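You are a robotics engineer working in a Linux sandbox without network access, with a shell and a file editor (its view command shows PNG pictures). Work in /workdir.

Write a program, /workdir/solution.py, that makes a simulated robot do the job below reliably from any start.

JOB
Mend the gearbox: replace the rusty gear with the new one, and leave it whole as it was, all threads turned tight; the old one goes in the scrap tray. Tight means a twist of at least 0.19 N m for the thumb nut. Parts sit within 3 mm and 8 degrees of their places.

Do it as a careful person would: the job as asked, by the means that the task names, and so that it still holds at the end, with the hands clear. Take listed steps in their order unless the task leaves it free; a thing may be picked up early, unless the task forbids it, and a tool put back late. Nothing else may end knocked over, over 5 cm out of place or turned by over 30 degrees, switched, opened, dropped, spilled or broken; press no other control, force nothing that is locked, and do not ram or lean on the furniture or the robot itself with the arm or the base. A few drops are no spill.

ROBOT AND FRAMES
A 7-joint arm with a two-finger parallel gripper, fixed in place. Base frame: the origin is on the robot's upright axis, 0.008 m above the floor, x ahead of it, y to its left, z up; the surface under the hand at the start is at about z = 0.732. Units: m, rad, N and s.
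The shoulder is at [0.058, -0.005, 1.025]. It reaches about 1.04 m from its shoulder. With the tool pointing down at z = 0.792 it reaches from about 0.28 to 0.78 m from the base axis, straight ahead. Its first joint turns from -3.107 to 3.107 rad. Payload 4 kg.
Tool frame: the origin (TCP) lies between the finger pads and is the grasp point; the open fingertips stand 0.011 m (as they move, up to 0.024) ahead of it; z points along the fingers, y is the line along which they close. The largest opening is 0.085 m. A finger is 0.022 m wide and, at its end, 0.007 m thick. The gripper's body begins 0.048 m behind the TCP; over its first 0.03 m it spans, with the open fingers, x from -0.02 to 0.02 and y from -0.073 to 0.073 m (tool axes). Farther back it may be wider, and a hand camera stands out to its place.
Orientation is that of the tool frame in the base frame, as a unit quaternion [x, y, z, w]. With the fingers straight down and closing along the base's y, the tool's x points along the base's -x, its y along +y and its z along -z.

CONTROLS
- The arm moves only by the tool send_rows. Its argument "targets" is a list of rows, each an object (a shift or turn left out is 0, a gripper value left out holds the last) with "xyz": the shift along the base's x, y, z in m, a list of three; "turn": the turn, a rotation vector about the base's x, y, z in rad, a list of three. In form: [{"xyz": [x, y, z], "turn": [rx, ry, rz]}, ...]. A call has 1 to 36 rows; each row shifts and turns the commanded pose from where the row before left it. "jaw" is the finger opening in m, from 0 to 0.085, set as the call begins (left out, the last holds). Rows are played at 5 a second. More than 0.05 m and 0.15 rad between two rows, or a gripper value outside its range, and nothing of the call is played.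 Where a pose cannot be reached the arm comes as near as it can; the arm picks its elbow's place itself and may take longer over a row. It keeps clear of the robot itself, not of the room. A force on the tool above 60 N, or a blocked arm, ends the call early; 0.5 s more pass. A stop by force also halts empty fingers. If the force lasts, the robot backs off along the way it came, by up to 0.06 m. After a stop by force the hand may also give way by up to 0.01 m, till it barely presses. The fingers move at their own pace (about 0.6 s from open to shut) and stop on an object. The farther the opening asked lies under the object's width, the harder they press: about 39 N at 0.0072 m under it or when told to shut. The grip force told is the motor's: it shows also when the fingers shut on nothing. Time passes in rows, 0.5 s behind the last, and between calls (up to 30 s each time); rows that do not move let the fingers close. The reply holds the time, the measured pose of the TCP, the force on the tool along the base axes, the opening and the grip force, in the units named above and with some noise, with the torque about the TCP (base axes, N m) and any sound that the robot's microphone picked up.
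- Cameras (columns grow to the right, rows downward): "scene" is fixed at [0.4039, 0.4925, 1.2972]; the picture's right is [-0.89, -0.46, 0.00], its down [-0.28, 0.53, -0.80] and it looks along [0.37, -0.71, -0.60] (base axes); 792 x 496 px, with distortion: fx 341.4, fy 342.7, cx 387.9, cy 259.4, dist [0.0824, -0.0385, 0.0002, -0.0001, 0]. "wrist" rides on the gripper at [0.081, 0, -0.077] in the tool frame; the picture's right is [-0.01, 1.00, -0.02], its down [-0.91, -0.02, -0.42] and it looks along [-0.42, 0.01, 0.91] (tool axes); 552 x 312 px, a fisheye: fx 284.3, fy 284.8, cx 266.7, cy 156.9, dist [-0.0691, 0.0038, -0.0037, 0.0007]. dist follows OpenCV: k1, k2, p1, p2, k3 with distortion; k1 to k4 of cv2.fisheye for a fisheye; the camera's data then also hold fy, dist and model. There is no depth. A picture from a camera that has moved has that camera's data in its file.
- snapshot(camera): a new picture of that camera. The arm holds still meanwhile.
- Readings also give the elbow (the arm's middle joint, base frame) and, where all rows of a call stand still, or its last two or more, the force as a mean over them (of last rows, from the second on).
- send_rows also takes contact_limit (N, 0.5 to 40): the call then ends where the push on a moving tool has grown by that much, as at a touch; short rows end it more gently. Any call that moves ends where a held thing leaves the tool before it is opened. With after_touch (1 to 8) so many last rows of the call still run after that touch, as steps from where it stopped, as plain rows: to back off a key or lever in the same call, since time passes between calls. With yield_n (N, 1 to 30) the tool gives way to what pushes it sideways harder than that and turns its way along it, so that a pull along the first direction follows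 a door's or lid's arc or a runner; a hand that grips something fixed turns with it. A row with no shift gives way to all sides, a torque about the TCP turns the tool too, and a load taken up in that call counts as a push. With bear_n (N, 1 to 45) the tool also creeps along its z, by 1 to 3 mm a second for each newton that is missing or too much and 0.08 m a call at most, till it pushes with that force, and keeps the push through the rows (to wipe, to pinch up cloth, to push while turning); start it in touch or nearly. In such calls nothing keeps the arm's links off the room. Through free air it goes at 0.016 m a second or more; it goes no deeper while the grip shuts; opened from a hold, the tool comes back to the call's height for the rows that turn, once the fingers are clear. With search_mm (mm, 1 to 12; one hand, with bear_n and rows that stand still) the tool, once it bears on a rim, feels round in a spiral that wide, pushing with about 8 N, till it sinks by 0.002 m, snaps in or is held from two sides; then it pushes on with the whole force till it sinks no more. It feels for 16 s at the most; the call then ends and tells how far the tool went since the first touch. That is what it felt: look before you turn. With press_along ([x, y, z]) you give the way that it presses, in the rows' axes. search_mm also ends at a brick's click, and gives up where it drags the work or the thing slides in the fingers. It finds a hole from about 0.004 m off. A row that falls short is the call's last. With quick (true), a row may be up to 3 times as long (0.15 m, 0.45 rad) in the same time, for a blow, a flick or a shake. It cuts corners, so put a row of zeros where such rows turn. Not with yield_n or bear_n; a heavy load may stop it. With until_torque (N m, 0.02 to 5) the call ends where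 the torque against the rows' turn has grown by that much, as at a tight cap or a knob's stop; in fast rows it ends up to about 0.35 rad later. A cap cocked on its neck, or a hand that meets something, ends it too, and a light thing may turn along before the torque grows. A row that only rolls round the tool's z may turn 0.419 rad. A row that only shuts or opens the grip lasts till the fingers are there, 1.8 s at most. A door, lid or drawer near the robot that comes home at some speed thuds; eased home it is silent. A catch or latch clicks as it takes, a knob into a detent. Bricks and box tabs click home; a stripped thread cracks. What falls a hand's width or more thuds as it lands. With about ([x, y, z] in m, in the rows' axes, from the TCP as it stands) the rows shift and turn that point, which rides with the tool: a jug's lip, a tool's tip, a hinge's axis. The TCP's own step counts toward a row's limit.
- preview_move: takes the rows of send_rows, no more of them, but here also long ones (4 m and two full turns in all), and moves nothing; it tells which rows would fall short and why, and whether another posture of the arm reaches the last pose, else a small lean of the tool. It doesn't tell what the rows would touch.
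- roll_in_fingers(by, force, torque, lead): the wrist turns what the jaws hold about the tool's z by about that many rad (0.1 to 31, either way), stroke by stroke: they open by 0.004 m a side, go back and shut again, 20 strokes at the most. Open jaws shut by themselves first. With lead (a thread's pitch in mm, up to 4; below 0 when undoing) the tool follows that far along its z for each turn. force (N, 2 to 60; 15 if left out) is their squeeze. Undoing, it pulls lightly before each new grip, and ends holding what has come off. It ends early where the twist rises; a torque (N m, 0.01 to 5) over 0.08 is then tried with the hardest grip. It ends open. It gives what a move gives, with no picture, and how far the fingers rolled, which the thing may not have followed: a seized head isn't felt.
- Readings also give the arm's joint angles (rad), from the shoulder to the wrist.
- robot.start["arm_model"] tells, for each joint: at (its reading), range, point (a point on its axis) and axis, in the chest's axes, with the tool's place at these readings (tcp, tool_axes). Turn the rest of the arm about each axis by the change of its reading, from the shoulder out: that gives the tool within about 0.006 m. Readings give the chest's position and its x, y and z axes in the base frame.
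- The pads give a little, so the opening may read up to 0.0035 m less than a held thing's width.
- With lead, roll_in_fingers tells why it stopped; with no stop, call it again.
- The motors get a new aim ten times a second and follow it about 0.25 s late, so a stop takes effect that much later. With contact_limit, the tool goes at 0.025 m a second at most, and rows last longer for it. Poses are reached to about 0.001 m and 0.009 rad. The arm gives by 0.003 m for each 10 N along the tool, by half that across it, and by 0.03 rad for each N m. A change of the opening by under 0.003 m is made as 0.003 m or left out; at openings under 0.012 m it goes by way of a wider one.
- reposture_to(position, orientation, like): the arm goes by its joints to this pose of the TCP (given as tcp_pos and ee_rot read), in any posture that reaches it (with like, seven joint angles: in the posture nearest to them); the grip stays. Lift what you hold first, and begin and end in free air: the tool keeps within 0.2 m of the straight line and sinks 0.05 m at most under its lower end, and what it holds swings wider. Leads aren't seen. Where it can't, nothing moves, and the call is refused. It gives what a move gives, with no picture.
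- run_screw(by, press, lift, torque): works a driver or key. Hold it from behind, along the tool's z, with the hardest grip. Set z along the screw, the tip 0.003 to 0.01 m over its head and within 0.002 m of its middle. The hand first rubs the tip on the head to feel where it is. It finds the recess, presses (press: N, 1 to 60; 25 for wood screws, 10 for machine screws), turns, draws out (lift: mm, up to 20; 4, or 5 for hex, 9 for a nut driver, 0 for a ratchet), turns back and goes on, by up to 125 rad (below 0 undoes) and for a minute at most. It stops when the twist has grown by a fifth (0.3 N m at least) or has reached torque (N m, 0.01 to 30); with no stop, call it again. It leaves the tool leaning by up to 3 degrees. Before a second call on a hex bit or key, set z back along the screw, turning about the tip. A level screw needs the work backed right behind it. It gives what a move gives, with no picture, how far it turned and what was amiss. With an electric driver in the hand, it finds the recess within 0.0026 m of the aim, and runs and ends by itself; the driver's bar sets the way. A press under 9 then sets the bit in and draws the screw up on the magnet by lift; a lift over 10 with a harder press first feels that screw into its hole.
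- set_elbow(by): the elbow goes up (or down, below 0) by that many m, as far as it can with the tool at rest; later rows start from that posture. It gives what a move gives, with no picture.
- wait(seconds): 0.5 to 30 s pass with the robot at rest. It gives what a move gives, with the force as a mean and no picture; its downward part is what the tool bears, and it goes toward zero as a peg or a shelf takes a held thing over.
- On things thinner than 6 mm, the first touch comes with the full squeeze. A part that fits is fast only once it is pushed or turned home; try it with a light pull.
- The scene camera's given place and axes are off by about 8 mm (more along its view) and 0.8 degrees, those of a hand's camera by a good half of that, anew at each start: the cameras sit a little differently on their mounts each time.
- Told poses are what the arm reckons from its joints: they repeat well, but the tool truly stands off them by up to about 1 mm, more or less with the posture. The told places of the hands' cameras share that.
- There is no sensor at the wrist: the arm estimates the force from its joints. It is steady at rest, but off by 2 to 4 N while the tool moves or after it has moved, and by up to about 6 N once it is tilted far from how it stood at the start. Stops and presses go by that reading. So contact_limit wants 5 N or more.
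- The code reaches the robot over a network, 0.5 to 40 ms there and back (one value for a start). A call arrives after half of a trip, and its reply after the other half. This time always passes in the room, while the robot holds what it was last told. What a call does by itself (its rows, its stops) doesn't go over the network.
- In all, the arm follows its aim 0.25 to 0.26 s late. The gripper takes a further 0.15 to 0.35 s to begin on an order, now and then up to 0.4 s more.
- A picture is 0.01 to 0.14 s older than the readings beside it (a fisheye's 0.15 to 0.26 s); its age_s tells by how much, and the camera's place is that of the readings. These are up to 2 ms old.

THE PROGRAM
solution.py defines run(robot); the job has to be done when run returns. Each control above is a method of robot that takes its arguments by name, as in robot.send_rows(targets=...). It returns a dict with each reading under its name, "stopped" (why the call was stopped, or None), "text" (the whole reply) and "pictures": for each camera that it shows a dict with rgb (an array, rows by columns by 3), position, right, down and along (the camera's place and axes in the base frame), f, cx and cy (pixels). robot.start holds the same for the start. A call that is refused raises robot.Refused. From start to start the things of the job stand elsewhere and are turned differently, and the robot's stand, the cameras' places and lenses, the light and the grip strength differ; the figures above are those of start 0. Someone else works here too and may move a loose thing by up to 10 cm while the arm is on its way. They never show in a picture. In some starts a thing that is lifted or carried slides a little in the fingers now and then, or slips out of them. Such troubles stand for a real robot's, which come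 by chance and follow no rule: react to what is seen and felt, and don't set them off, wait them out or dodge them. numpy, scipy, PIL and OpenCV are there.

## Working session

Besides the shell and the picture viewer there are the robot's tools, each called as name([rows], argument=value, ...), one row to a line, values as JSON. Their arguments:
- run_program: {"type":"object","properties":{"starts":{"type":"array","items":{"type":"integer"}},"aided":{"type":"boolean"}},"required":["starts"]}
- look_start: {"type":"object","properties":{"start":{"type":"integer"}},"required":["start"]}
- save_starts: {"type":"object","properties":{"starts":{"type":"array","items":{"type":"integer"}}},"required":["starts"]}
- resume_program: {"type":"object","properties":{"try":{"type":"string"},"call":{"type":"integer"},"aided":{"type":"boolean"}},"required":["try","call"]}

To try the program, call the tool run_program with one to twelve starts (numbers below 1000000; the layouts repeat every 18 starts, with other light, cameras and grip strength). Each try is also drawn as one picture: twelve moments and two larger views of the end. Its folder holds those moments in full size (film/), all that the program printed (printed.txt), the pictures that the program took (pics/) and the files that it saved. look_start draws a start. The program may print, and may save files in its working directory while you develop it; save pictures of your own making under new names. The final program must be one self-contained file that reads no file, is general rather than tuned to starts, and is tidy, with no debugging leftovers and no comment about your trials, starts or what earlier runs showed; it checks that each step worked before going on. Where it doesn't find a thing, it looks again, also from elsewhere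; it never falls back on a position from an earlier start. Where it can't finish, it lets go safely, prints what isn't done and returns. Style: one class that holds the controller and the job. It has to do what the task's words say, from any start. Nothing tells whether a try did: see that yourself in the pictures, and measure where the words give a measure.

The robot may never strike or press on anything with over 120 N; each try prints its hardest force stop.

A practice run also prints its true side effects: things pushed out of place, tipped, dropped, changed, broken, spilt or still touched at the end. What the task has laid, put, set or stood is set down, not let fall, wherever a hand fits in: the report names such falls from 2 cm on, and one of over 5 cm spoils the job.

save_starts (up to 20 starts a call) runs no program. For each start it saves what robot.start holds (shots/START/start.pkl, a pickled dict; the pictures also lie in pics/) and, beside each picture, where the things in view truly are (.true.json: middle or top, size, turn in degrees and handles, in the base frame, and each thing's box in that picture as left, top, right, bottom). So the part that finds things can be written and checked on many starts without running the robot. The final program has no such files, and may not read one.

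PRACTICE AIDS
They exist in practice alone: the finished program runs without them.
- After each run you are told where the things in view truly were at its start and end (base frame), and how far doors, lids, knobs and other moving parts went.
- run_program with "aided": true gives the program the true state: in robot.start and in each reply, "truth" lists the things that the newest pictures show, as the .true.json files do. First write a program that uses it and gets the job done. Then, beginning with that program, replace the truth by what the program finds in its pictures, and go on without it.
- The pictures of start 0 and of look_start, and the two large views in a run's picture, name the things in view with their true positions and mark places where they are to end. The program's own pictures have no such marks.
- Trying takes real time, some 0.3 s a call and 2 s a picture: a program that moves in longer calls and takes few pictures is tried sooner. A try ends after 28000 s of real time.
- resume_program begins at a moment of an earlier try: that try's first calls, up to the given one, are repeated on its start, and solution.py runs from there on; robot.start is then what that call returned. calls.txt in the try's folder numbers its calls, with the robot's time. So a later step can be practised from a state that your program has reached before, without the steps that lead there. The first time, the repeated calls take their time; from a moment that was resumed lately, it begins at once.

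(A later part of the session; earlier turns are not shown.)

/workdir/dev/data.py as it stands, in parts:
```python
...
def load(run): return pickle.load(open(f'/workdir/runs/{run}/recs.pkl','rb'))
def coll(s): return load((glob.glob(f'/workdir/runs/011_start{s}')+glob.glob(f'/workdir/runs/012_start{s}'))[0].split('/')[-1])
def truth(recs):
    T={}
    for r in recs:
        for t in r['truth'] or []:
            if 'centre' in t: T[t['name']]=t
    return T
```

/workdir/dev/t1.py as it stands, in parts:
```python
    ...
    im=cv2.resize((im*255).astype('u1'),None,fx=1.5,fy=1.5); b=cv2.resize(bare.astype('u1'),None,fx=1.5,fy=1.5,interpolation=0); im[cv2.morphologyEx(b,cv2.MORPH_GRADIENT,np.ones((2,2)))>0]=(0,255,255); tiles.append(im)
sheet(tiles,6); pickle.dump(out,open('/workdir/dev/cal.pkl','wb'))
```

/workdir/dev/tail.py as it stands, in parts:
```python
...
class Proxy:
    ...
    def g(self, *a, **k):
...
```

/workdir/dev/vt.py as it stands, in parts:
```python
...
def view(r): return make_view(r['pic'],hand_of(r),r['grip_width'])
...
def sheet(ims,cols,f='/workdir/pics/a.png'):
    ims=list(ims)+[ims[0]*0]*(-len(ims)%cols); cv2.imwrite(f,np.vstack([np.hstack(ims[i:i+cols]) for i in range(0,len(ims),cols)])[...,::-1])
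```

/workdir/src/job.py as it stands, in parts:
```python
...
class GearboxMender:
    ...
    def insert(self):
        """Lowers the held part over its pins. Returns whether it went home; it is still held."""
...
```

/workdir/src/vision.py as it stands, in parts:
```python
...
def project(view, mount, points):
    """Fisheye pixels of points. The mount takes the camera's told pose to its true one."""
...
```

```bash
cd /workdir && cat src/job.py
```

```text
# ---------------------------------------------------------------------------------------------------- the arm

SHOULDER = np.array([0.06, 0.0, 1.025])
WRIST = 0.31            # from the TCP back to the wrist joint
FULL_STRETCH = 0.731    # from the shoulder to the wrist joint, at most
EASY_STRETCH = 0.70
HAND_TO_TOOL = np.diag([-1.0, 1.0, -1.0])


def stretch(hand):
    return np.linalg.norm(hand[:3, 3] + WRIST * hand[:3, 2] - SHOULDER)


def bearing(point):
    return math.atan2(point[1] - SHOULDER[1], point[0] - SHOULDER[0])


def roll_of(hand):
    """About where the arm's last joint stands for a pose of the hand."""
    return wrap(yaw_of(hand) - math.pi - bearing(hand[:3, 3]))


def hand_at(point, roll=0.0, lean=0.0):
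    return frame(point, bearing(point) + math.pi + roll, lean)


def turned(pose, pivot, turn):
    """A pose turned about a point by a rotation vector."""
    return nudge(np.r_[pivot, turn]) @ frame(-pivot) @ pose


def leaned_out(hand, pivot, limit=EASY_STRETCH):
    """The pose, with the fingers pointing away from the robot as far as the arm's length asks for."""
    axis = np.array([math.sin(bearing(pivot)), -math.cos(bearing(pivot)), 0])
    for lean in np.arange(0, 0.8, 0.02):
        pose = turned(hand, pivot, lean * axis)
        if stretch(pose) <= limit:
            break
    return pose


def drawn_in(hand, limit=FULL_STRETCH):
    """The pose, shifted towards the robot as far as the arm's length asks for."""
    wrist = hand[:3, 3] + WRIST * hand[:3, 2] - SHOULDER
    spare = math.sqrt(max(limit ** 2 - wrist[2] ** 2, 0)) / math.hypot(*wrist[:2])
    return frame([*(wrist[:2] * min(spare - 1, 0)), 0]) @ hand


def way(start, goal, step=0.04, ease=True):
    """Poses from start to goal, one for each row, that keep the last joint off its ends."""
    yaw = roll_of(goal) + bearing(goal[:3, 3]) - roll_of(start) - bearing(start[:3, 3])
    leans = [Rotation.from_matrix((frame(yaw=-yaw_of(p)) @ p)[:3, :3]) for p in (start, goal)]
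    lean, shift = (leans[1] * leans[0].inv()).as_rotvec(), goal[:3, 3] - start[:3, 3]
    rows = max(np.linalg.norm(shift) / step, (abs(yaw) + np.linalg.norm(lean)) / 0.14)
    if rows < 1e-4:
        return []
    paces = np.ones(math.ceil(rows))
    if ease:
        paces = np.r_[0.3, 0.7, np.ones(max(0, math.ceil(rows - 2))), 0.7, 0.3]
    poses = []
    for share in np.cumsum(paces) / paces.sum():
        pose = frame(start[:3, 3] + share * shift, yaw_of(start) + share * yaw)
        pose[:3, :3] = pose[:3, :3] @ (Rotation.from_rotvec(share * lean) * leans[0]).as_matrix()
        poses.append(pose)
    return poses


def spin(start, angle):
    """Poses that only roll the hand, anticlockwise from above."""
    rows = math.ceil(abs(angle) / 0.39)
    return [start @ frame(yaw=angle * (k + 1) / rows) for k in range(rows)]


# ---------------------------------------------------------------------------------------------------- the job

NUTS = ('first nut', 'second nut')
THINGS = {NUTS[0]: NUT, NUTS[1]: NUT, 'cover': COVER, 'rod': ROD, 'old gear': GEAR, 'new gear': GEAR, 'tray': TRAY}
# Where the parts sit in the case, and how far above that they are clear of their pins.
SEATS = {name: frame(np.array(at) * MM) for name, at in {
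    NUTS[0]: (*STUDS[0], 45.8), NUTS[1]: (*STUDS[1], 45.8), 'cover': (0, 0, 42.5), 'rod': (-14, 0, 27),
    'old gear': (-20, 0, 19), 'new gear': (-20, 0, 19)}.items()}
ENTRY = {NUTS[0]: 0.019, NUTS[1]: 0.019, 'cover': 0.023, 'rod': 0.017, 'new gear': 0.026}
NOMINAL_TABLE = 0.735
CLEARANCE = 0.072       # above the table, over everything on the case
PITCH = 1 * MM
THREAD = 6.5 * MM       # how far a nut runs on its thread
STROKE = 4.6            # rad that one grip turns a nut
TIGHTEN = 0.3           # N m


class GearboxMender:
    def __init__(self, robot):
        self.robot = robot
        self.reading = robot.start
        self.aim = self.hand
        self.mount = np.eye(4)
        self.case = None
        self.table = NOMINAL_TABLE
        self.at = {}                # where each loose thing was last seen
        self.fitted = {*NUTS, 'cover', 'rod', 'old gear'}
        self.held, self.in_hand = None, None
        self.grid, self.bare = None, None

    # ------------------------------------------------------------------------------------------ moving

    @property
    def hand(self):
        pose = frame(self.reading['tcp_pos'])
        pose[:3, :3] = Rotation.from_quat(self.reading['ee_rot']).as_matrix() @ HAND_TO_TOOL
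        return pose

    @property
    def width(self):
        return self.reading['grip_width']

    def note(self, reading):
        """Keeps a reply, and notices when the held part is gone."""
        self.reading = reading
        if self.held and (self.width < 0.006 or 'left the tool' in (reading['stopped'] or '')):
            name, self.held = self.held, None
            self.at[name] = frame([*(self.hand @ self.in_hand)[:2, 3], self.table])
            self.aim = self.hand
            raise InterruptedError(f'the {name} slipped out of the fingers')

    def play(self, poses, **options):
        """Sends the hand through the poses. Returns why it stopped early, or None."""
        for first in range(0, len(poses), 36):
            rows = []
            for pose in poses[first:first + 36]:
                turn = Rotation.from_matrix(pose[:3, :3] @ self.aim[:3, :3].T).as_rotvec()
                rows.append({'xyz': (pose[:3, 3] - self.aim[:3, 3]).round(7).tolist(), 'turn': turn.round(7).tolist()})
                self.aim = pose
            self.note(self.robot.send_rows(targets=rows, **options))
            stopped = self.reading['stopped']
            if stopped and "row's line" in stopped:
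                self.aim = raised(self.aim, self.hand[2, 3] - self.aim[2, 3])
            elif stopped and 'hold nothing' not in stopped or 'bear_n' in options:
                self.aim = self.hand
            if stopped:
                return stopped
        return None

    def move(self, *goals, step=0.04, **options):
        """Through free air, by way of the goals."""
        poses = [self.aim]
        for goal in goals:
            poses += way(poses[-1], goal, step)
        self.play(poses[1:] + poses[-1:], **options)
        drift = offset(self.aim, self.hand)
        far_off = np.linalg.norm(drift[:3]) > 1.5 * MM or np.linalg.norm(drift[3:]) > 0.02
        self.aim = self.aim @ nudge(drift * (1 if far_off else 0.2))

    def travel(self, goal, **options):
        """Up, over everything on the table, and down to the goal."""
        below = self.hand[2, 3] - placed(self.hand @ self.in_hand, THINGS[self.held].points)[:, 2].min() \
            if self.held else 0.03
        safe = self.table + CLEARANCE + (max(below, THINGS[self.held].grip[2]) if self.held else below)
        over = [drawn_in(raised(p, safe - p[2, 3])) for p in (self.aim, goal) if p[2, 3] < safe - MM]
        self.move(*over, goal, step=0.03 if self.held else 0.045, **options)

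    def lower(self, goal, beyond=0.0):
        """Straight down to the goal and a little beyond, ending at a touch. Returns the height left to go."""
        slow = raised(goal, min(0.008, max(0.0, self.aim[2, 3] - goal[2, 3])))
        self.play(way(self.aim, slow, 0.004, False) + way(slow, raised(goal, -beyond), 0.0015, False) or [goal],
                  contact_limit=6)
        return self.hand[2, 3] - goal[2, 3]

    def straighten_elbow(self):
        if abs(self.reading['joint angles'][2]) > 0.5:
            self.note(self.robot.set_elbow(by=0.2))
            self.aim = self.hand

    def unfold(self):
        """Into the posture from which the hand can roll freely both ways."""
        pose = hand_at(SHOULDER + [0.5, 0, 0.035])
        quaternion = Rotation.from_matrix(pose[:3, :3] @ HAND_TO_TOOL).as_quat()
        self.note(self.robot.reposture_to(position=pose[:3, 3].tolist(), orientation=quaternion.tolist(),
                                          like=[0, 0.7, 0, 1.6, 0, 0.8, 0]))
        self.aim = self.hand

    # ------------------------------------------------------------------------------------------ seeing

    def look(self):
        return make_view(self.robot.snapshot(camera='wrist')['pictures']['wrist'], self.hand, self.width)

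    def look_at(self, point, height, roll=0.0):
        pose = raised(hand_at(point, roll), height)
        if stretch(pose) > EASY_STRETCH:
            pose = leaned_out(raised(hand_at(point), height), point)
        self.travel(drawn_in(pose), **({} if self.held else {'jaw': 0.085}))
        return self.look()

    def bodies(self, but=None):
        """The things that can hide others, with their poses."""
        poses = {**self.at, **{name: self.case @ SEATS[name] for name in self.fitted}}
        if self.held:
            poses[self.held] = self.hand @ self.in_hand
        return [(THINGS[name], pose) for name, pose in poses.items() if name != but] + \
            ([] if but == 'case' else [(OPEN_CASE, self.case)])

    def case_in(self, view):
        """The case's pose as this picture has it, which shares the arm's small errors at this posture."""
        shut = 'cover' in self.fitted
        others = [body for body in self.bodies('case') if not (shut and body[0] is COVER)]
        found = fit(SHUT_CASE if shut else OPEN_CASE, [view], self.mount, self.case, spread(1.5, 0.7, 0.03, 0.4), others)
        return found.pose if found.quality > 0.5 else self.case

    def survey(self, bearings, distance):
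        views, leans = [], [0.05, 0.65]
        for angle in bearings:
            for lean in leans:
                point = SHOULDER + [distance * math.cos(angle), distance * math.sin(angle), 0.035]
                self.move(hand_at(point, lean=lean), step=0.045, jaw=0.085)
                views.append(self.look())
            leans.reverse()
        return views

    def find_case(self, views):
        """Finds the case, and on it the camera's mount and the table's height."""
        for guess in sweep(SHUT_CASE, views, self.mount, np.array([0.55, 0.1, NOMINAL_TABLE]), 0.5, 0.004, count=2):
            over = drawn_in(raised(guess, 0.19), EASY_STRETCH)[:3, 3]
            close = []
            for roll in (-0.7, -2.2, 0.8, 2.3):
                self.move(hand_at(over, roll), step=0.045)
                close.append(self.look())
            found = calibrate(close, guess)
            if found.quality < 0.6:
                continue
            flat = placed(found.pose, np.array([46 * MM, -6 * MM, SHUT_CASE.face + fingertip(0)]))
            above = frame(flat, yaw_of(found.pose) + self.side(found.pose))
            self.move(drawn_in(raised(above, 0.06)), raised(above, 0.025), jaw=0.008)
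            error = self.feel_down(above, 0.02)
            self.move(raised(above, error + 0.03))
            if abs(error) > 0.018:
                continue
            mount = np.linalg.inv(close[0].eye) @ raised(close[0].eye @ found.mount, error)
            found = fit(SHUT_CASE, close, mount, raised(found.pose, error), spread(5, 0.01, 0.01, 2),
                        mount_spread=MOUNT_SPREAD)
            self.case, self.mount, self.table = found.pose, found.mount, found.pose[2, 3]
            return True
        return False

    def feel_down(self, goal, beyond):
        """Slowly down till the hand touches something. Returns how far above the goal that was."""
        self.play(way(self.aim, raised(goal, -beyond), 0.002, False), contact_limit=6)
        return self.hand[2, 3] - goal[2, 3]

    def find_everything(self):
        self.unfold()
        views = []
        for bearings, distance in (((-0.3, 0.2, 0.7), 0.5), ((1.0, 0.45, -0.05, -0.6), 0.42)):
            views += self.survey(bearings, distance)
            if self.case is None and not self.find_case(views):
                continue
            self.grid, self.bare = bare_table(views, self.mount, self.case[:3, 3], 0.45, 0.005)
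            for name, foot, cell in (('tray', 0, 0.004), ('new gear', 0.006, 0.0025)):
                centre = self.case[:3, 3] + foot * UP
                for guess in [] if name in self.at else sweep(THINGS[name], views, self.mount, centre, 0.5, cell, count=3):
                    if stretch(hand_at(guess[:3, 3], lean=0.6)) < FULL_STRETCH and apart(guess, self.case) > 0.08:
                        self.at[name] = guess
                        if self.sight(name, self.look_at(guess[:3, 3], 0.15)):
                            break
                        del self.at[name]
            if 'tray' in self.at and 'new gear' in self.at:
                return
            self.travel(hand_at(SHOULDER + [0.45, 0, 0.035]))
        raise RuntimeError('the gearbox, the new gear or the scrap tray is not to be seen')

    def sight(self, name, view):
        """Looks for a loose thing in a picture, first where it was last seen. Notes its pose if it is there."""
        part, last, others = THINGS[name], self.at[name], self.bodies(name)
        loose = spread(3, 4, 5, 10) if name == 'new gear' else spread(3, 0.7, 0.3, 10)
        best = fit(part, [view], self.mount, last, loose, others)
        if best.quality < 0.75:
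            cell = 0.002 if part in (TRAY, COVER) else 0.001
            for guess in sweep(part, [view], self.mount, last[:3, 3], 0.13, cell, count=4):
                if all(apart(guess, pose) > 0.02 for _, pose in others):
                    best = max(best, fit(part, [view], self.mount, guess, loose, others), key=lambda f: f.quality)
        if best.quality > 0.55:
            self.at[name] = best.pose
        return best.quality > 0.55

    def locate(self, name, roll=0.0):
        """Looks for a loose thing from above, and further round if it has gone. Returns the picture with it."""
        last = self.at[name]
        for x, y in ((0, 0), (-0.1, 0), (0, 0.12), (0.08, 0), (0, -0.12), (-0.1, -0.2), (-0.1, 0.2)):
            self.at[name] = frame((x, y, 0)) @ last
            view = self.look_at(self.at[name][:3, 3], 0.15, roll)
            if self.sight(name, view):
                return view
            roll = 0.0
        self.at[name] = last
        raise RuntimeError(f'the {name} is not to be seen')

    def see_held(self, view):
        """Measures how the held part lies between the fingers."""
        part, expected, others = THINGS[self.held], view.hand @ self.in_hand, self.bodies(self.held)
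        best = fit(part, [view], self.mount, expected, spread(1.5, 0.3, 0.3, 3), others)
        pinch = placed(view.hand, np.array([0, 0, -0.019]))
        slides = [frame(view.hand[:3, :3] @ [x, 0, z]) @ turned(expected, pinch, lean * view.hand[:3, 1])
                  for x in np.arange(-8, 9, 1.0) * MM for z in np.arange(-8, 4, 1.5) * MM
                  for lean in np.radians(np.arange(-40, 41, 4))]
        slid = fit(part, [view], self.mount, likeliest(part, [view], self.mount, slides)[0], spread(2, 2, 3, 3), others)
        if slid.quality > best.quality + 0.12:
            best = slid
        if best.quality > 0.4:
            self.in_hand = np.linalg.inv(view.hand) @ best.pose
        return best.quality > 0.4

    # ------------------------------------------------------------------------------------------ handling

    @staticmethod
    def side(pose):
        """Which way round the hand goes on a part that has to be gripped across its y."""
        return 0.0 if abs(roll_of(frame(pose[:3, 3], yaw_of(pose)))) < 2.7 else math.pi

    def grip_on(self, name, pose, roll=0.0):
        """The hand's pose for gripping a part."""
        part = THINGS[name]
        point = placed(pose, part.grip)
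        if part is NUT:
            return hand_at(point, roll)
        square = pose @ frame(part.grip, self.side(self.case))
        if tilt_of(square) < 0.04:
            square = frame(point, yaw_of(square))
        if name in self.fitted or stretch(square) < EASY_STRETCH + 0.015 and abs(roll_of(square)) < 2.8:
            return square
        hand = pose @ frame(part.grip, bearing(point) + math.pi - yaw_of(pose))
        pinch = placed(pose, part.grip - fingertip(part.width) * UP)
        hand = leaned_out(hand, pinch)
        dip = math.sin(offset(frame(yaw=yaw_of(hand)), hand)[4] - offset(frame(yaw=yaw_of(hand)), pose @ frame(
            yaw=yaw_of(hand) - yaw_of(pose)))[4])
        return hand @ frame((-0.018 * dip, 0, 0.011 * abs(dip) - 0.018 * dip * dip))

    def reach_for(self, name, roll=0.0):
        """Brings the open fingers round a part. Returns its pose, or None if that failed."""
        part, views = THINGS[name], []
        if name in self.fitted:
            pose = self.case @ SEATS[name]
        else:
            views.append(self.locate(name, roll_of(self.grip_on(name, self.at[name]))))
            pose = self.at[name]
        self.travel(drawn_in(raised(self.grip_on(name, pose, roll), 0.028)), jaw=part.opening)
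        self.straighten_elbow()
        view, others = self.look(), self.bodies(name)
        if name in self.fitted:
            found = fit(part, [view], self.mount, self.case_in(view) @ SEATS[name],
                        spread(0.3, 2 if part is NUT else 0.1, 0.05, 0.3), others)
        else:
            loose = spread(3, 3, 5, 10) if name == 'new gear' else spread(3, 0.7, 0.3, 10)
            found = fit(part, views + [view], self.mount, pose, loose, others)
            found = fit(part, [view], self.mount, found.pose, spread(1.5, 0.1, 0.1, 3), others)
        if found.quality < 0.45:
            return None
        grip = self.grip_on(name, found.pose, roll)
        self.move(raised(grip, 0.02))
        if self.lower(grip) > 2 * MM:
            self.move(drawn_in(raised(grip, 0.028)))
            return None
        return found.pose

    def take(self, name, pose):
        """Notes that the shut fingers hold a part that stood at the pose."""
        part = THINGS[name]
        self.held, self.in_hand = name, np.linalg.inv(self.hand) @ pose
        self.in_hand[1, 3] -= placed(self.in_hand, part.grip - 0.02 * UP)[1]
        self.fitted.discard(name)
        self.at.pop(name, None)

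    def pick(self, name):
        part = THINGS[name]
        for _ in range(4):
            pose = self.reach_for(name)
            if pose is None:
                continue
            self.play([self.aim], jaw=0.0)
            if abs(self.width - part.width) < 2.5 * MM:
                self.take(name, pose)
                self.move(drawn_in(raised(self.aim, 0.026)), step=0.004)
                return
            self.let_go(part)
        raise RuntimeError(f'the {name} could not be gripped')

    def let_go(self, part):
        self.held = None
        self.play([self.aim], jaw=max(part.opening, min(self.width + 0.005, 0.085)))
        self.move(drawn_in(raised(self.aim, 0.03)), step=0.015)

    def free_spot(self, part, near):
        """The nearest place to a point where the bare table has room for a part and the hand."""
        free = self.bare.astype(np.uint8)
        cell = self.grid[0, 1, 0] - self.grid[0, 0, 0]
        for body, pose in self.bodies(self.held):
            cells = (placed(pose, body.points) - self.grid[0, 0])[:, :2] / cell
            cv2.fillConvexPoly(free, cv2.convexHull(cells.round().astype(np.int32)), 0)
        room = cv2.distanceTransform(free, cv2.DIST_L2, 5) * cell
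        out = np.linalg.norm((self.grid - SHOULDER)[..., :2], axis=-1)
        farthest = min(0.64, np.linalg.norm((self.case[:3, 3] - SHOULDER)[:2]))
        cost = (np.linalg.norm(self.grid - near, axis=-1) + 20 * np.maximum(part.room - room, 0)
                + 5 * np.maximum(out - farthest, 0) + 5 * np.maximum(0.33 - out, 0))
        return self.grid[np.unravel_index(cost.argmin(), cost.shape)]

    def hand_for(self, pose):
        """The hand's pose that brings the held part to a pose, as far as the hand may lean."""
        hand = pose @ np.linalg.inv(self.in_hand)
        excess = max(0.0, tilt_of(hand) - 0.6)
        axis = np.cross(hand[:3, 2], UP)
        return turned(hand, pose[:3, 3], excess * axis / (np.linalg.norm(axis) + 1e-9))

    def park(self):
        """Sets the held part down on the table, turned so that it can be gripped again."""
        name, part = self.held, THINGS[self.held]
        for _ in range(4):
            now = self.hand @ self.in_hand
            spot = self.free_spot(part, self.case[:3, 3])
            yaw = yaw_of(now) + bearing(spot) - bearing(now[:3, 3])
            if part is not NUT:
                regrip = roll_of(frame(spot, yaw + self.side(self.case)))
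                yaw += np.clip(regrip, -2.4, 2.4) - regrip
            self.travel(raised(self.hand_for(frame(spot, yaw)), 0.022))
            self.see_held(self.look())
            goal = self.hand_for(frame(spot, yaw))
            self.move(raised(goal, 0.014))
            gap = self.lower(goal, 0.006)
            if self.reading['stopped'] and gap < 0.008:
                self.at[name] = frame(spot, yaw_of(self.hand @ self.in_hand))
                self.let_go(part)
                return
            self.bare &= np.linalg.norm(self.grid - spot, axis=-1) > 0.03
        raise RuntimeError(f'there is no free place for the {name}')

    def scrap(self):
        """Sets the held gear down in the tray."""
        def over_tray():
            tray, now = self.at['tray'], self.hand @ self.in_hand
            spot = tray[:3, 3] + 4 * MM * UP
            yaw = yaw_of(now) + bearing(spot) - bearing(now[:3, 3])
            inward = np.array([-math.cos(bearing(spot)), -math.sin(bearing(spot)), 0])
            hand = self.hand_for(frame(spot, yaw))
            shift = np.clip(stretch(hand) - EASY_STRETCH, 0, 0.01) * inward
            return leaned_out(frame(shift) @ hand, spot + shift + 0.027 * inward, EASY_STRETCH + 0.012)

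        for _ in range(3):
            self.travel(drawn_in(raised(over_tray(), 0.055)))
            view, last = self.look(), self.at['tray']
            self.see_held(view)
            if not self.sight('tray', view):
                self.locate('tray')
            if apart(last, self.at['tray']) < 0.01:
                self.move(raised(over_tray(), 0.035))
                if self.lower(over_tray(), 0.005) < 0.01:
                    self.at['old gear'] = self.hand @ self.in_hand
                    self.let_go(GEAR)
                    return
        raise RuntimeError('the old gear could not be set into the tray')

    def held_square(self):
        """Whether the held part lies in the fingers as the case needs it."""
        part = THINGS[self.held]
        ideal = np.linalg.inv(frame(part.grip, yaw_of(self.in_hand) * -1 if part is NUT else self.side(self.case)))
        off = offset(ideal, self.in_hand)
        return np.linalg.norm(off[:3]) < 3 * MM and np.linalg.norm(off[3:5]) < 0.045 and abs(off[5]) < 0.15

    def over_seat(self, case):
        """The upright hand's pose that brings the held part to its seat."""
        seat, in_hand = case @ SEATS[self.held], frame(self.in_hand[:3, 3], yaw_of(self.in_hand))
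        yaw = yaw_of(hand_at(seat[:3, 3]) @ in_hand) if self.held in NUTS else yaw_of(seat)
        return frame(seat[:3, 3], yaw) @ np.linalg.inv(in_hand)

    def insert(self):
        """Lowers the held part over its pins. Returns whether it went home; it is still held."""
        name, entry = self.held, ENTRY[self.held]
        short = THREAD if name in NUTS else 0.0
        high = max(entry, CLEARANCE - SEATS[name][2, 3] - 0.004)
        self.travel(drawn_in(raised(self.over_seat(self.case), high)))
        self.straighten_elbow()
        for attempt in range(5):
            view = self.look()
            if not self.see_held(view) or not self.held_square():
                return False
            goal = self.over_seat(self.case_in(view))
            self.move(raised(goal, entry), step=0.008)
            if attempt == 0 and high > entry + 0.005:
                continue
            goal = raised(goal, short)
            gap = self.lower(goal, 0.002)
            if gap > 2 * MM:
                self.play([self.aim] * 3, bear_n=8, search_mm=3)
                gap = self.lower(raised(self.aim, goal[2, 3] - self.aim[2, 3]), 0.002)
            if gap < 2 * MM:
                return True
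            self.move(raised(self.aim, goal[2, 3] - short + entry - self.aim[2, 3]), step=0.005)
        return False

    def is_seated(self, name):
        view = self.look()
        seat = self.case_in(view) @ SEATS[name]
        found = fit(THINGS[name], [view], self.mount, seat, spread(0.7, 2, 1, 4), self.bodies(name))
        off = offset(seat, found.pose)
        return found.quality > 0.45 and np.linalg.norm(off[:3]) < 2.5 * MM and abs(off[5]) < math.radians(6)

    # ------------------------------------------------------------------------------------------ nuts

    def unscrew(self, name):
        """Turns a nut off, stroke by stroke, with a light pull after each. Ends holding it."""
        for _ in range(3):
            pose = self.reach_for(name, -STROKE / 2)
            if pose is not None:
                break
        else:
            raise RuntimeError(f'the {name} could not be reached')
        start = self.aim
        for stroke in range(16):
            turning = spin(start, STROKE)
            self.play([start] + turning + [raised(turning[-1], 4 * MM)] * 3, jaw=0.0)
            if abs(self.width - NUT.width) > 2.5 * MM:
                break
            if self.hand[2, 3] - start[2, 3] > 2.6 * MM:
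                self.take(name, self.hand @ frame(-NUT.grip))
                self.move(drawn_in(raised(self.aim, 0.012)), step=0.004)
                return
            start = raised(start, PITCH * STROKE / (2 * math.pi))
            back = start @ frame(yaw=STROKE)
            self.play([self.aim] + way(self.aim, back, ease=False) + spin(back, -STROKE), jaw=NUT.opening)
        raise RuntimeError(f'the {name} does not come off')

    def nut_height(self, name, expected):
        """How far a nut on its stud is above its seat, and its pose."""
        view = self.look()
        seat = self.case_in(view) @ SEATS[name]
        found = fit(NUT, [view], self.mount, raised(seat, expected), spread(0.15, 3, 0.05, 1), self.bodies(name))
        return found.pose[2, 3] - seat[2, 3], found.pose

    def screw_down(self, name):
        """Runs the held nut down its stud and tightens it."""
        self.held = None
        self.fitted.add(name)
        self.play([raised(self.aim, -1.5 * MM)] + spin(raised(self.aim, -1.5 * MM), -STROKE / 2))
        height = THREAD
        for _ in range(14):
            start = hand_at(self.aim[:3, 3] + 1.0 * MM * UP, STROKE / 2)
            back = start @ frame(yaw=-STROKE)
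            self.play([self.aim] + way(self.aim, back, ease=False) + spin(back, STROKE) + [start], jaw=NUT.opening)
            height, pose = self.nut_height(name, height)
            start = hand_at(placed(pose, NUT.grip), STROKE / 2)
            self.move(start)
            if height < 1.5 * MM:
                break
            pressed = raised(start, -1.5 * MM)
            self.play([self.aim, pressed] + spin(pressed, -STROKE), jaw=0.0)
        else:
            raise RuntimeError(f'the {name} does not run down its thread')
        self.move(hand_at(start[:3, 3]))
        for _ in range(3):
            self.note(self.robot.roll_in_fingers(by=16, lead=PITCH / MM, torque=TIGHTEN))
            self.aim = self.hand
            if self.reading['stopped']:
                break
        self.let_go(NUT)
        self.nut_height(name, 0)

    # ------------------------------------------------------------------------------------------ the steps

    def persist(self, step):
        """Repeats a step until it says that it is done; a part that slips out is fetched again."""
        for _ in range(6):
            try:
                if step():
                    return
            except InterruptedError as trouble:
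                print(trouble)
        raise RuntimeError('a step failed too often')

    def take_off(self, name):
        if name not in self.fitted:
            self.locate(name)
            return True
        if name in NUTS:
            self.unscrew(name)
        else:
            self.pick(name)
        self.park()
        return True

    def discard_old_gear(self):
        self.pick('old gear')
        self.scrap()
        return True

    def put_on(self, name):
        self.pick(name)
        if not (self.held_square() and self.insert()):
            self.park()
            return False
        if name in NUTS:
            self.screw_down(name)
            return True
        self.fitted.add(name)
        self.let_go(THINGS[name])
        return self.is_seated(name)

    def steps(self):
        yield 'find the gearbox, the new gear and the tray', lambda: self.find_everything() or True
        for name in (*NUTS, 'cover', 'rod'):
            yield f'take the {name} off', lambda name=name: self.take_off(name)
        yield 'put the rusty gear in the scrap tray', self.discard_old_gear
        for name in ('new gear', 'rod', 'cover', *NUTS):
            yield f'put the {name} on', lambda name=name: self.put_on(name)

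    def stand_clear(self):
        try:
            if self.held:
                self.park()
        except (InterruptedError, RuntimeError) as trouble:
            print(trouble)
        self.held = None
        self.play([self.aim], jaw=min(self.width + 0.006, 0.085))
        self.travel(drawn_in(frame([*self.aim[:2, 3], self.table + 0.22], yaw_of(self.aim)), 0.62))

    def mend(self):
        to_do = list(self.steps())
        try:
            while to_do:
                self.persist(to_do[0][1])
                print('done:', to_do.pop(0)[0])
        except (RuntimeError, self.robot.Refused) as trouble:
            print(f'stopped: {trouble}. Not done:', '; '.join(words for words, _ in to_do))
        self.stand_clear()


def run(robot):
    GearboxMender(robot).mend()
```

```bash
cd /workdir && cat dev/build.sh dev/tail.py dev/m1.py dev/vt.py dev/data.py; ls runs dev
```

```text
#!/bin/bash
# usage: build.sh final | build.sh dev [main-snippet-file]
cd /workdir
cat src/vision.py src/job.py > solution.py
if [ "$1" != final ]; then
  echo "
TRACE = 'find_case sight locate see_held reach_for pick park scrap insert is_seated unscrew nut_height screw_down take_off put_on held_square recover flip hunt tighten'.split()
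def MAIN(m): m.mend()" >> solution.py
  [ -n "$2" ] && cat "$2" >> solution.py
  cat dev/tail.py >> solution.py
fi
python3 -m py_compile solution.py && python3 -m pyflakes solution.py 2>/dev/null | head


# ======================= development harness =======================
import pickle, time, traceback, functools
LOG = []; RECS = []; G = Record(calls=0, t=0, truth={}, m=None, depth=0)
def dbg(*a):
    LOG.append(f'[{G.calls} {G.t:.0f}] ' + ' '.join(str(x) for x in a))
def r1(a, n=1): return np.round(a, n).tolist()
def six(o): return r1(np.r_[o[:3] * 1e3, np.degrees(o[3:])])
class Proxy:
    def __init__(self, robot): self._r = robot; self.start = robot.start; self.Refused = robot.Refused
    def __getattr__(self, name):
        f = getattr(self._r, name)
        def call(**kw):
            r = f(**kw); G.calls += 1; G.t = r.get('t', G.t)
            if r.get('truth'):
                G.truth = [t for t in r['truth'] if 'centre' in t and 'foot_top_z' in t]
            if name == 'snapshot':
                m = G.m
                RECS.append(dict(tag=G.stack[-1] if G.stack else '', call=G.calls, pic=r['pictures']['wrist'], truth=r.get('truth'), held=m.held, in_hand=m.in_hand, fitted=set(m.fitted), at=dict(m.at), case=m.case, mount=m.mount,
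                                 **{k: m.reading.get(k) for k in ('t', 'tcp_pos', 'ee_rot', 'grip_width', 'joint angles')}))
                dbg('  snap', len(RECS) - 1)
            else:
                o = {k: v for k, v in kw.items() if k not in ('targets', 'position', 'orientation', 'like')}
                extra = [l for l in r['text'].split('\n') if not l.startswith(('t:', 'tcp', 'ee_', 'contact_f', 'wrist_t', 'grip_w', 'grasp', 'joint', 'elbow', 'chest', 'mean f'))]
                dbg('  ', name[:4], len(kw.get('targets', ())), o, 'p', r1(np.array(r['tcp_pos']) * 1e3), 'aimerr', r1((np.array(r['tcp_pos']) - G.m.aim[:3, 3]) * 1e3), 'f', r['contact_force'], 'tz', r['wrist_torque'][2], 'w', r['grip_width'], 'j3,7', r['joint angles'][2], r['joint angles'][6], ' '.join(extra)[:330].replace("the force on the tool changed by as much as was asked; the commanded pose now lies on the row's line, as far along as the tool got", 'TOUCH'))
            return r
        return call
G.stack = []
_fit = fit
NAMES = {id(v): k for k, v in dict(OPEN=OPEN_CASE, SHUT=SHUT_CASE, COVER=COVER, NUT=NUT, ROD=ROD, GEAR=GEAR, TRAY=TRAY).items()}
def fit(part, views, mount, anchor, *a, **k):
    f = _fit(part, views, mount, anchor, *a, **k)
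    if G.stack[-1:] != ['find_case']: dbg('     fit', NAMES.get(id(part)), len(views), 'q', round(f.quality, 2), 'd', six(offset(anchor, f.pose)), 'at', r1(f.pose[:3, 3] * 1e3))
    return f
def traced(name):
    f = getattr(GearboxMender, name)
    @functools.wraps(f)
    def g(self, *a, **k):
        dbg(' ' * len(G.stack) + '>' + name, [x for x in a if isinstance(x, str)], self.held or ''); G.stack.append(name)
        try: out = f(self, *a, **k)
        except Exception as e:
            dbg('!' + name, repr(e)); raise
        finally: G.stack.pop()
        if name == 'see_held': dbg('   in hand', six(offset(frame(-THINGS[self.held].grip), self.in_hand)))
        if name == 'find_case' and out: dbg('   case', r1(self.case[:3, 3] * 1e3), round(math.degrees(yaw_of(self.case)), 1), 'mount', six(offset(np.eye(4), self.mount)), [(t['centre'], t['foot_top_z'], t['yaw']) for t in G.truth if t['name'] == 'gear case'])
        if name == 'nut_height': dbg('   height', round(out[0] * 1e3, 2))
        if isinstance(out, (bool, np.bool_)): dbg('   <' + name, out)
        if name in ('park', 'scrap', 'is_seated', 'screw_down'): flush()
        return out
    setattr(GearboxMender, name, g)
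for _n in TRACE:
    if hasattr(GearboxMender, _n): traced(_n)
def flush():
    open('log.txt', 'w').write('\n'.join(LOG) + '\n')
def run(robot):
    t0 = time.time()
    G.m = GearboxMender(Proxy(robot))
    try: MAIN(G.m)
    except Exception: print(traceback.format_exc()[-900:]); dbg(traceback.format_exc())
    flush(); pickle.dump(RECS, open('recs.pkl', 'wb')); print('sim', G.t, 'real', round(time.time() - t0), 'calls', G.calls)
def MAIN(m):
    m.find_everything()
    m.pick('new gear'); print(m.held_square()); m.park(); m.pick('new gear'); print(m.held_square()); m.see_held(m.look()); m.park()
    m.reach_for(NUTS[1], -STROKE / 2); m.let_go(NUT)
    m.stand_clear()
import sys,time; sys.path.insert(0,'/workdir/dev'); sys.path.insert(0,'/workdir/src')
from data import *; from vision import *
def hand_of(r):
    h=frame(r['tcp_pos']); h[:3,:3]=Rotation.from_quat(r['ee_rot']).as_matrix()@np.diag([-1,1,-1]); return h
def view(r): return make_view(r['pic'],hand_of(r),r['grip_width'])
def tpose(t): return frame([*t['centre'][:2],t['foot_top_z'][0]],math.radians(t['yaw']))
def err(a,b): o=offset(a,b); return np.r_[o[:3]*1e3,np.degrees(o[3:])].round(1).tolist()
def draw(v,mount,items,scale=2,mask=False):
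    rgb=v.rgb*(0.5+0.5*clear_pixels(v,mount)[...,None])+(1-clear_pixels(v,mount)[...,None])*[0,0.15,0] if mask else v.rgb
    im=cv2.resize((rgb*255).astype(np.uint8),None,fx=scale,fy=scale,interpolation=cv2.INTER_CUBIC)
    for part,pose,*o in items:
        s=visible(part,v,mount,pose,o[0] if o else ())
        if not s.any(): continue
        m=match(part,v,mount,pose,s,2)
        for q,h in zip(project(v,mount,placed(pose,part.points[s])),m.hits): cv2.circle(im,tuple(np.round(((q+.5)*scale-.5)*16).astype(int).tolist()),16,(0,255,255) if h else (255,0,0),-1,cv2.LINE_AA,4)
    return im
def sheet(ims,cols,f='/workdir/pics/a.png'):
    ims=list(ims)+[ims[0]*0]*(-len(ims)%cols); cv2.imwrite(f,np.vstack([np.hstack(ims[i:i+cols]) for i in range(0,len(ims),cols)])[...,::-1])
import pickle, glob, numpy as np
def load(run): return pickle.load(open(f'/workdir/runs/{run}/recs.pkl','rb'))
def coll(s): return load((glob.glob(f'/workdir/runs/011_start{s}')+glob.glob(f'/workdir/runs/012_start{s}'))[0].split('/')[-1])
def truth(recs):
    T={}
    for r in recs:
        for t in r['truth'] or []:
            if 'centre' in t: T[t['name']]=t
    return T
dev:
ba.pkl
ba.py
base.py
build.sh
cal.pkl
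d1.py
d2.py
d3.py
data.py
dims.py
m1.py
mont.py
ov.py
show.py
t1.py
t2.py
tail.py
v0.py
vt.py

runs:
002_start1
003_start0
004_start0
005_start0
006_start0
007_start0
008_start0
009_start2
009_start4
010_start0
011_start0
011_start1
011_start10
011_start11
011_start12
011_start2
011_start3
011_start5
011_start6
011_start7
011_start8
011_start9
012_start13
012_start14
012_start15
012_start16
012_start17
012_start4
013_start5
015_start0
015_start14
015_start16
015_start17
015_start3
015_start5
```

```bash
cd /workdir && cat dev/show.py; python3 - <<'E'
import sys; sys.path.insert(0,'dev')
from vt import *
R=coll(16)
for i,r in enumerate(R): print(i,r['tag'],np.round(r['tcp_pos'],3),r['grip_width'])
print(truth(R))
R=load('015_start16')
for i,r in enumerate(R): print(i,r['tag'],np.round(r['tcp_pos'],3),r['grip_width'],r['held'])
E
```

```text
import sys,pickle,numpy as np
from PIL import Image, ImageDraw
run,out,scale,cols=sys.argv[1],sys.argv[2],float(sys.argv[3]),int(sys.argv[4]); tags=sys.argv[5:]
recs=pickle.load(open(f'runs/{run}/recs.pkl','rb'))
sel=[]
for t in tags:
    sel+=[(int(t),recs[int(t)])] if t.lstrip('-').isdigit() else [(i,r) for i,r in enumerate(recs) if r['tag']==t]
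ims=[]
for i,r in sel:
    im=Image.fromarray(np.asarray(r['pic']['rgb']).astype(np.uint8)); im=im.resize((int(im.width*scale),int(im.height*scale)),Image.LANCZOS)
    ImageDraw.Draw(im).text((4,4),f"{i} {r['tag']}",fill=(0,255,255)); ims.append(im)
w=max(i.width for i in ims);h=max(i.height for i in ims)
W=Image.new('RGB',(w*cols,h*((len(ims)+cols-1)//cols)))
for k,i in enumerate(ims): W.paste(i,((k%cols)*w,(k//cols)*h))
W.save(out)
0 over [ 0.538 -0.148  1.06 ] 0.0853
1 over [ 0.538 -0.148  1.06 ] 0.0853
2 over [0.55 0.1  1.06] 0.0853
3 over [0.55  0.099 1.06 ] 0.0853
4 over [0.442 0.322 1.059] 0.0853
5 over [0.443 0.322 1.06 ] 0.0853
6 gear [0.665 0.44  0.88 ] 0.0853
7 gear [0.673 0.445 0.81 ] 0.0853
8 gear [0.706 0.468 0.795] 0.0853
9 cal [0.686 0.185 0.867] 0.0853
10 cal [0.685 0.185 0.866] 0.0853
11 cal [0.684 0.184 0.866] 0.0853
12 cal [0.686 0.186 0.866] 0.0853
13 cal [0.685 0.184 0.83 ] 0.0853
14 cal [0.685 0.186 0.832] 0.0853
15 cal [0.685 0.185 0.83 ] 0.0853
16 touch [0.684 0.185 0.821] 0.012
{'gear case': {'name': 'gear case', 'centre': [0.685, 0.185, 0.767], 'size': [0.2, 0.13, 0.061], 'yaw': -100.0, 'tilt': 0, 'foot_top_z': [0.736, 0.797]}, 'gear': {'name': 'gear', 'centre': [0.706, 0.469, 0.75], 'size': [0.055, 0.056, 0.018], 'yaw': -147.0, 'tilt': 11, 'foot_top_z': [0.735, 0.765]}, 'drive pinion': {'name': 'drive pinion', 'centre': [0.695, 0.24, 0.776], 'size': [0.024, 0.024, 0.041], 'yaw': -100.0, 'tilt': 0, 'foot_top_z': [0.755, 0.796]}, 'drive slider': {'name': 'drive slider', 'centre': [0.674, 0.12, 0.763], 'size': [0.086, 0.016, 0.022], 'yaw': -100.0, 'tilt': 0, 'foot_top_z': [0.752, 0.774]}, 'slider wiper': {'name': 'slider wiper', 'centre': [0.674, 0.118, 0.77], 'size': [0.01, 0.024, 0.014], 'yaw': -100.0, 'tilt': 0, 'foot_top_z': [0.763, 0.778]},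 'gear case cover': {'name': 'gear case cover', 'centre': [0.686, 0.189, 0.788], 'size': [0.148, 0.122, 0.019], 'yaw': -100.0, 'tilt': 0, 'foot_top_z': [0.778, 0.797]}, 'thumb nut': {'name': 'thumb nut', 'centre': [0.728, 0.137, 0.79], 'size': [0.026, 0.026, 0.015], 'yaw': -100.0, 'tilt': 0, 'foot_top_z': [0.782, 0.797]}, 'scrap tray': {'name': 'scrap tray', 'centre': [0.668, -0.094, 0.749], 'size': [0.11, 0.11, 0.025], 'yaw': -57.0, 'tilt': 0, 'foot_top_z': [0.736, 0.761]}, 'green work t-shirt': {'name': 'green work t-shirt', 'centre': [0.815, -0.285, 0.796], 'corners': [[0.909, -0.328, 0.81], [0.899, -0.201, 0.778], [0.704, -0.223, 0.743], [0.716, -0.338, 0.75]], 'top_z': 0.91, 'own_corners': [[0.84, -0.198, 0.743], [0.827, -0.24, 0.743], [0.762, -0.216, 0.759], [0.779, -0.208, 0.742]], 'lies_open': 0.1, 'neck': [0.809, -0.305, 0.837]}, 'small laundry basket': {'name': 'small laundry basket', 'centre': [0.705, 0.742, 0.781], 'size': [0.24, 0.265, 0.09], 'yaw': -84.0, 'tilt': 0, 'foot_top_z': [0.736, 0.826]}, 'gear board': {'name': 'gear board', 'centre': [0.594, 0.452, 0.745], 'size': [0.22, 0.18, 0.017], 'yaw': -68.0, 'tilt': 0, 'foot_top_z': [0.736, 0.753]}, 'gearbox leaflet': {'name': 'gearbox leaflet', 'centre': [0.912, 0.262, 0.869], 'size': [0.42, 0.193, 0.265], 'yaw': -82.0, 'tilt': 0, 'foot_top_z': [0.736, 1.001]}, 'grey work shorts': {'name': 'grey work shorts', 'centre': [0.703, 0.741, 0.776], 'corners': [[0.801, 0.642, 0.743], [0.761, 0.861, 0.742], [0.592, 0.828, 0.752], [0.675, 0.632, 0.744]], 'top_z': 0.874, 'own_corners': [[0.669, 0.684, 0.743], [0.774, 0.656, 0.743], [0.755, 0.844, 0.743], [0.636, 0.762, 0.743]], 'lies_open': 0.2, 'neck': [0.61, 0.821, 0.742]}}
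0  [ 0.537 -0.148  1.06 ] 0.0853 None
1  [ 0.538 -0.147  1.061] 0.0853 None
2  [0.55 0.1  1.06] 0.0853 None
3  [0.55  0.099 1.06 ] 0.0853 None
4  [0.442 0.322 1.06 ] 0.0853 None
5  [0.442 0.322 1.06 ] 0.0853 None
6 find_case [0.685 0.188 0.925] 0.0853 None
7 find_case [0.686 0.188 0.925] 0.0853 None
8 find_case [0.686 0.188 0.925] 0.0853 None
9 find_case [0.686 0.188 0.925] 0.0853 None
10  [ 0.665 -0.091  0.886] 0.0848 None
11  [0.672 0.443 0.886] 0.0848 None
12 locate [0.675 0.447 0.889] 0.0848 None
13 reach_for [0.7   0.465 0.809] 0.038 None
```

```bash
cd /workdir && grep -n "reach_for \['second" -A14 runs/015_start3/log.txt | cut -c1-260; cat dev/t2.py
```

```text
108:[57 119] >reach_for ['second nut'] 
109-[58 124]    send 21 {'jaw': 0.036000000000000004} p [770.6, 114.1, 838.4] aimerr [-0.2, -0.1, 0.1] f [0.2, -1.2, 0.3] tz 0.05 w 0.0352 j3,7 0.403 -2.251 
110-[59 124]   snap 19
111-[59 124]      fit SHUT 1 q 0.93 d [-0.5, -0.1, 0.1, 0.0, 0.0, 0.0] at [706.5, 118.4, 737.6]
112-[59 124]      fit NUT 1 q 0.92 d [-0.0, -0.1, 0.2, 0.0, -0.0, 0.0] at [770.3, 114.6, 783.6]
113-[60 125]    send 5 {} p [769.8, 114.4, 830.5] aimerr [-0.5, -0.2, -0.1] f [-0.3, -0.6, 0.4] tz 0.08 w 0.0352 j3,7 0.401 -2.243 
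114-[61 128]    send 9 {'contact_limit': 6} p [770.0, 114.5, 811.1] aimerr [-0.3, -0.1, 0.5] f [-0.2, 0.1, 1.4] tz 0.05 w 0.0352 j3,7 0.4 -2.232 
115-[62 129]    send 1 {'jaw': 0.0402} p [770.0, 114.5, 811.0] aimerr [-0.3, -0.1, 0.4] f [0.1, 0.7, 1.5] tz 0.06 w 0.04 j3,7 0.4 -2.224 
116-[63 130]    send 6 {} p [769.9, 114.8, 840.7] aimerr [-0.4, 0.2, 0.1] f [-1.0, 0.1, 1.3] tz 0.03 w 0.04 j3,7 0.398 -2.243 
117-[64 131]    send 1 {'jaw': 0.046} p [769.9, 114.8, 840.7] aimerr [-0.4, 0.2, 0.1] f [-1.1, 0.1, 1.4] tz 0.03 w 0.046 j3,7 0.398 -2.243 
118-[65 133]    send 8 {} p [622.2, 91.2, 957.8] aimerr [-1.1, 0.3, 0.3] f [-1.8, 1.1, 1.8] tz 0.05 w 0.046 j3,7 0.433 -2.101 
from vt import *
R=load('015_start16'); M=R[13]['mount']; ims=[]
print([t for t in R[13]['truth'] if t['name']=='gear'])
vs=[view(R[i]) for i in (11,12,13)]
f=fit(GEAR,vs,M,R[13]['at']['new gear'],spread(5,5,15,20),reaches=(6,6,5,5,4,4,3,3,2,2)); print(f.quality,f.pose[:3,3],np.degrees(tilt_of(f.pose)),np.degrees(yaw_of(f.pose)))
for v in vs[1:]: ims.append(draw(v,M,[(GEAR,f.pose)],4,True)[300:1100,700:1500])
R=load('015_start14'); v=view(R[10]); M=R[10]['mount']; f=fit(TRAY,[v],M,R[10]['at']['tray'],spread(3,.7,.3,10)); ims.append(draw(v,M,[(TRAY,f.pose)],4)[200:1000,700:1500])
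sheet(ims,3)
```

```bash
cd /workdir && cat > dev/t3.py <<'E'
from vt import *
import pickle
cal=pickle.load(open('dev/cal.pkl','rb'))
print(type(cal), list(cal.items())[:1] if isinstance(cal,dict) else cal[:1])
ims=[]
for s in range(18):
    R=coll(s); T=truth(R); g=T['gear']
    print(s,g['centre'],g['yaw'],g['tilt'],g['foot_top_z'],'T',T['gear case']['foot_top_z'][0], 'board' if 'gear board' in T else '', round(np.hypot(g['centre'][0]-.06,g['centre'][1]),3))
    r=[r for r in R if r['tag']=='gear'][1]; v=view(r)
    p=project(v,np.eye(4),np.array(g['centre'])[None])[0].round().astype(int)
    im=np.pad((v.rgb*255).astype(np.uint8),((100,100),(100,100),(0,0)))[p[1]+20:p[1]+180,p[0]+20:p[0]+180]
    im=cv2.resize(im,None,fx=2,fy=2,interpolation=cv2.INTER_CUBIC); cv2.putText(im,str(s),(4,16),0,.6,(0,255,255)); ims.append(im)
sheet(ims,6)
E
python3 dev/t3.py
```

```text
<class 'dict'> [(0, (array([[-7.81568427e-02,  9.96941057e-01,  1.91033765e-04,
         5.58511498e-01],
       [-9.96941063e-01, -7.81568702e-02,  1.40582501e-04,
         3.96251643e-02],
       [ 1.55083068e-04, -1.79461920e-04,  9.99999972e-01,
         7.32000016e-01],
       [ 0.00000000e+00,  0.00000000e+00,  0.00000000e+00,
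         1.00000000e+00]]), array([[ 9.99998176e-01,  8.32772762e-04, -1.71912961e-03,
        -2.38280354e-03],
       [-8.23108247e-04,  9.99983898e-01,  5.61482207e-03,
        -2.55739552e-03],
       [ 1.72377780e-03, -5.61339679e-03,  9.99982759e-01,
        -2.35363911e-03],
       [ 0.00000000e+00,  0.00000000e+00,  0.00000000e+00,
         1.00000000e+00]])))]
0 [0.644, 0.304, 0.75] 126.0 0 [0.741, 0.759] T 0.732 board 0.658
1 [0.657, 0.329, 0.76] -141.0 0 [0.751, 0.769] T 0.742 board 0.682
2 [0.738, 0.36, 0.75] 97.0 0 [0.741, 0.759] T 0.732 board 0.768
3 [0.665, 0.309, 0.756] 149.0 0 [0.747, 0.765] T 0.738 board 0.679
4 [0.52, 0.527, 0.759] 170.0 0 [0.75, 0.768] T 0.741 board 0.7
5 [0.685, 0.55, 0.76] -46.0 0 [0.751, 0.769] T 0.742 board 0.833
6 [0.727, 0.242, 0.764] 175.0 0 [0.755, 0.773] T 0.746 board 0.71
7 [0.79, 0.196, 0.755] 145.0 0 [0.746, 0.764] T 0.746 board 0.756
8 [0.794, 0.255, 0.759] 37.0 0 [0.75, 0.768] T 0.741 board 0.777
9 [0.696, 0.294, 0.754] -52.0 0 [0.745, 0.763] T 0.736 board 0.701
10 [0.593, 0.32, 0.757] 92.0 0 [0.748, 0.766] T 0.739 board 0.622
11 [0.739, 0.332, 0.757] 54.0 0 [0.748, 0.766] T 0.739 board 0.756
12 [0.703, 0.494, 0.75] -126.0 0 [0.741, 0.759] T 0.732 board 0.811
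13 [0.73, 0.437, 0.763] 157.0 0 [0.754, 0.772] T 0.745 board 0.8
14 [0.696, 0.326, 0.759] 111.0 0 [0.75, 0.768] T 0.741 board 0.715
15 [0.812, 0.276, 0.754] 117.0 0 [0.745, 0.763] T 0.736 board 0.801
16 [0.706, 0.469, 0.75] -147.0 11 [0.735, 0.765] T 0.736 board 0.798
17 [0.755, 0.297, 0.766] 152.0 0 [0.757, 0.775] T 0.748 board 0.756
```

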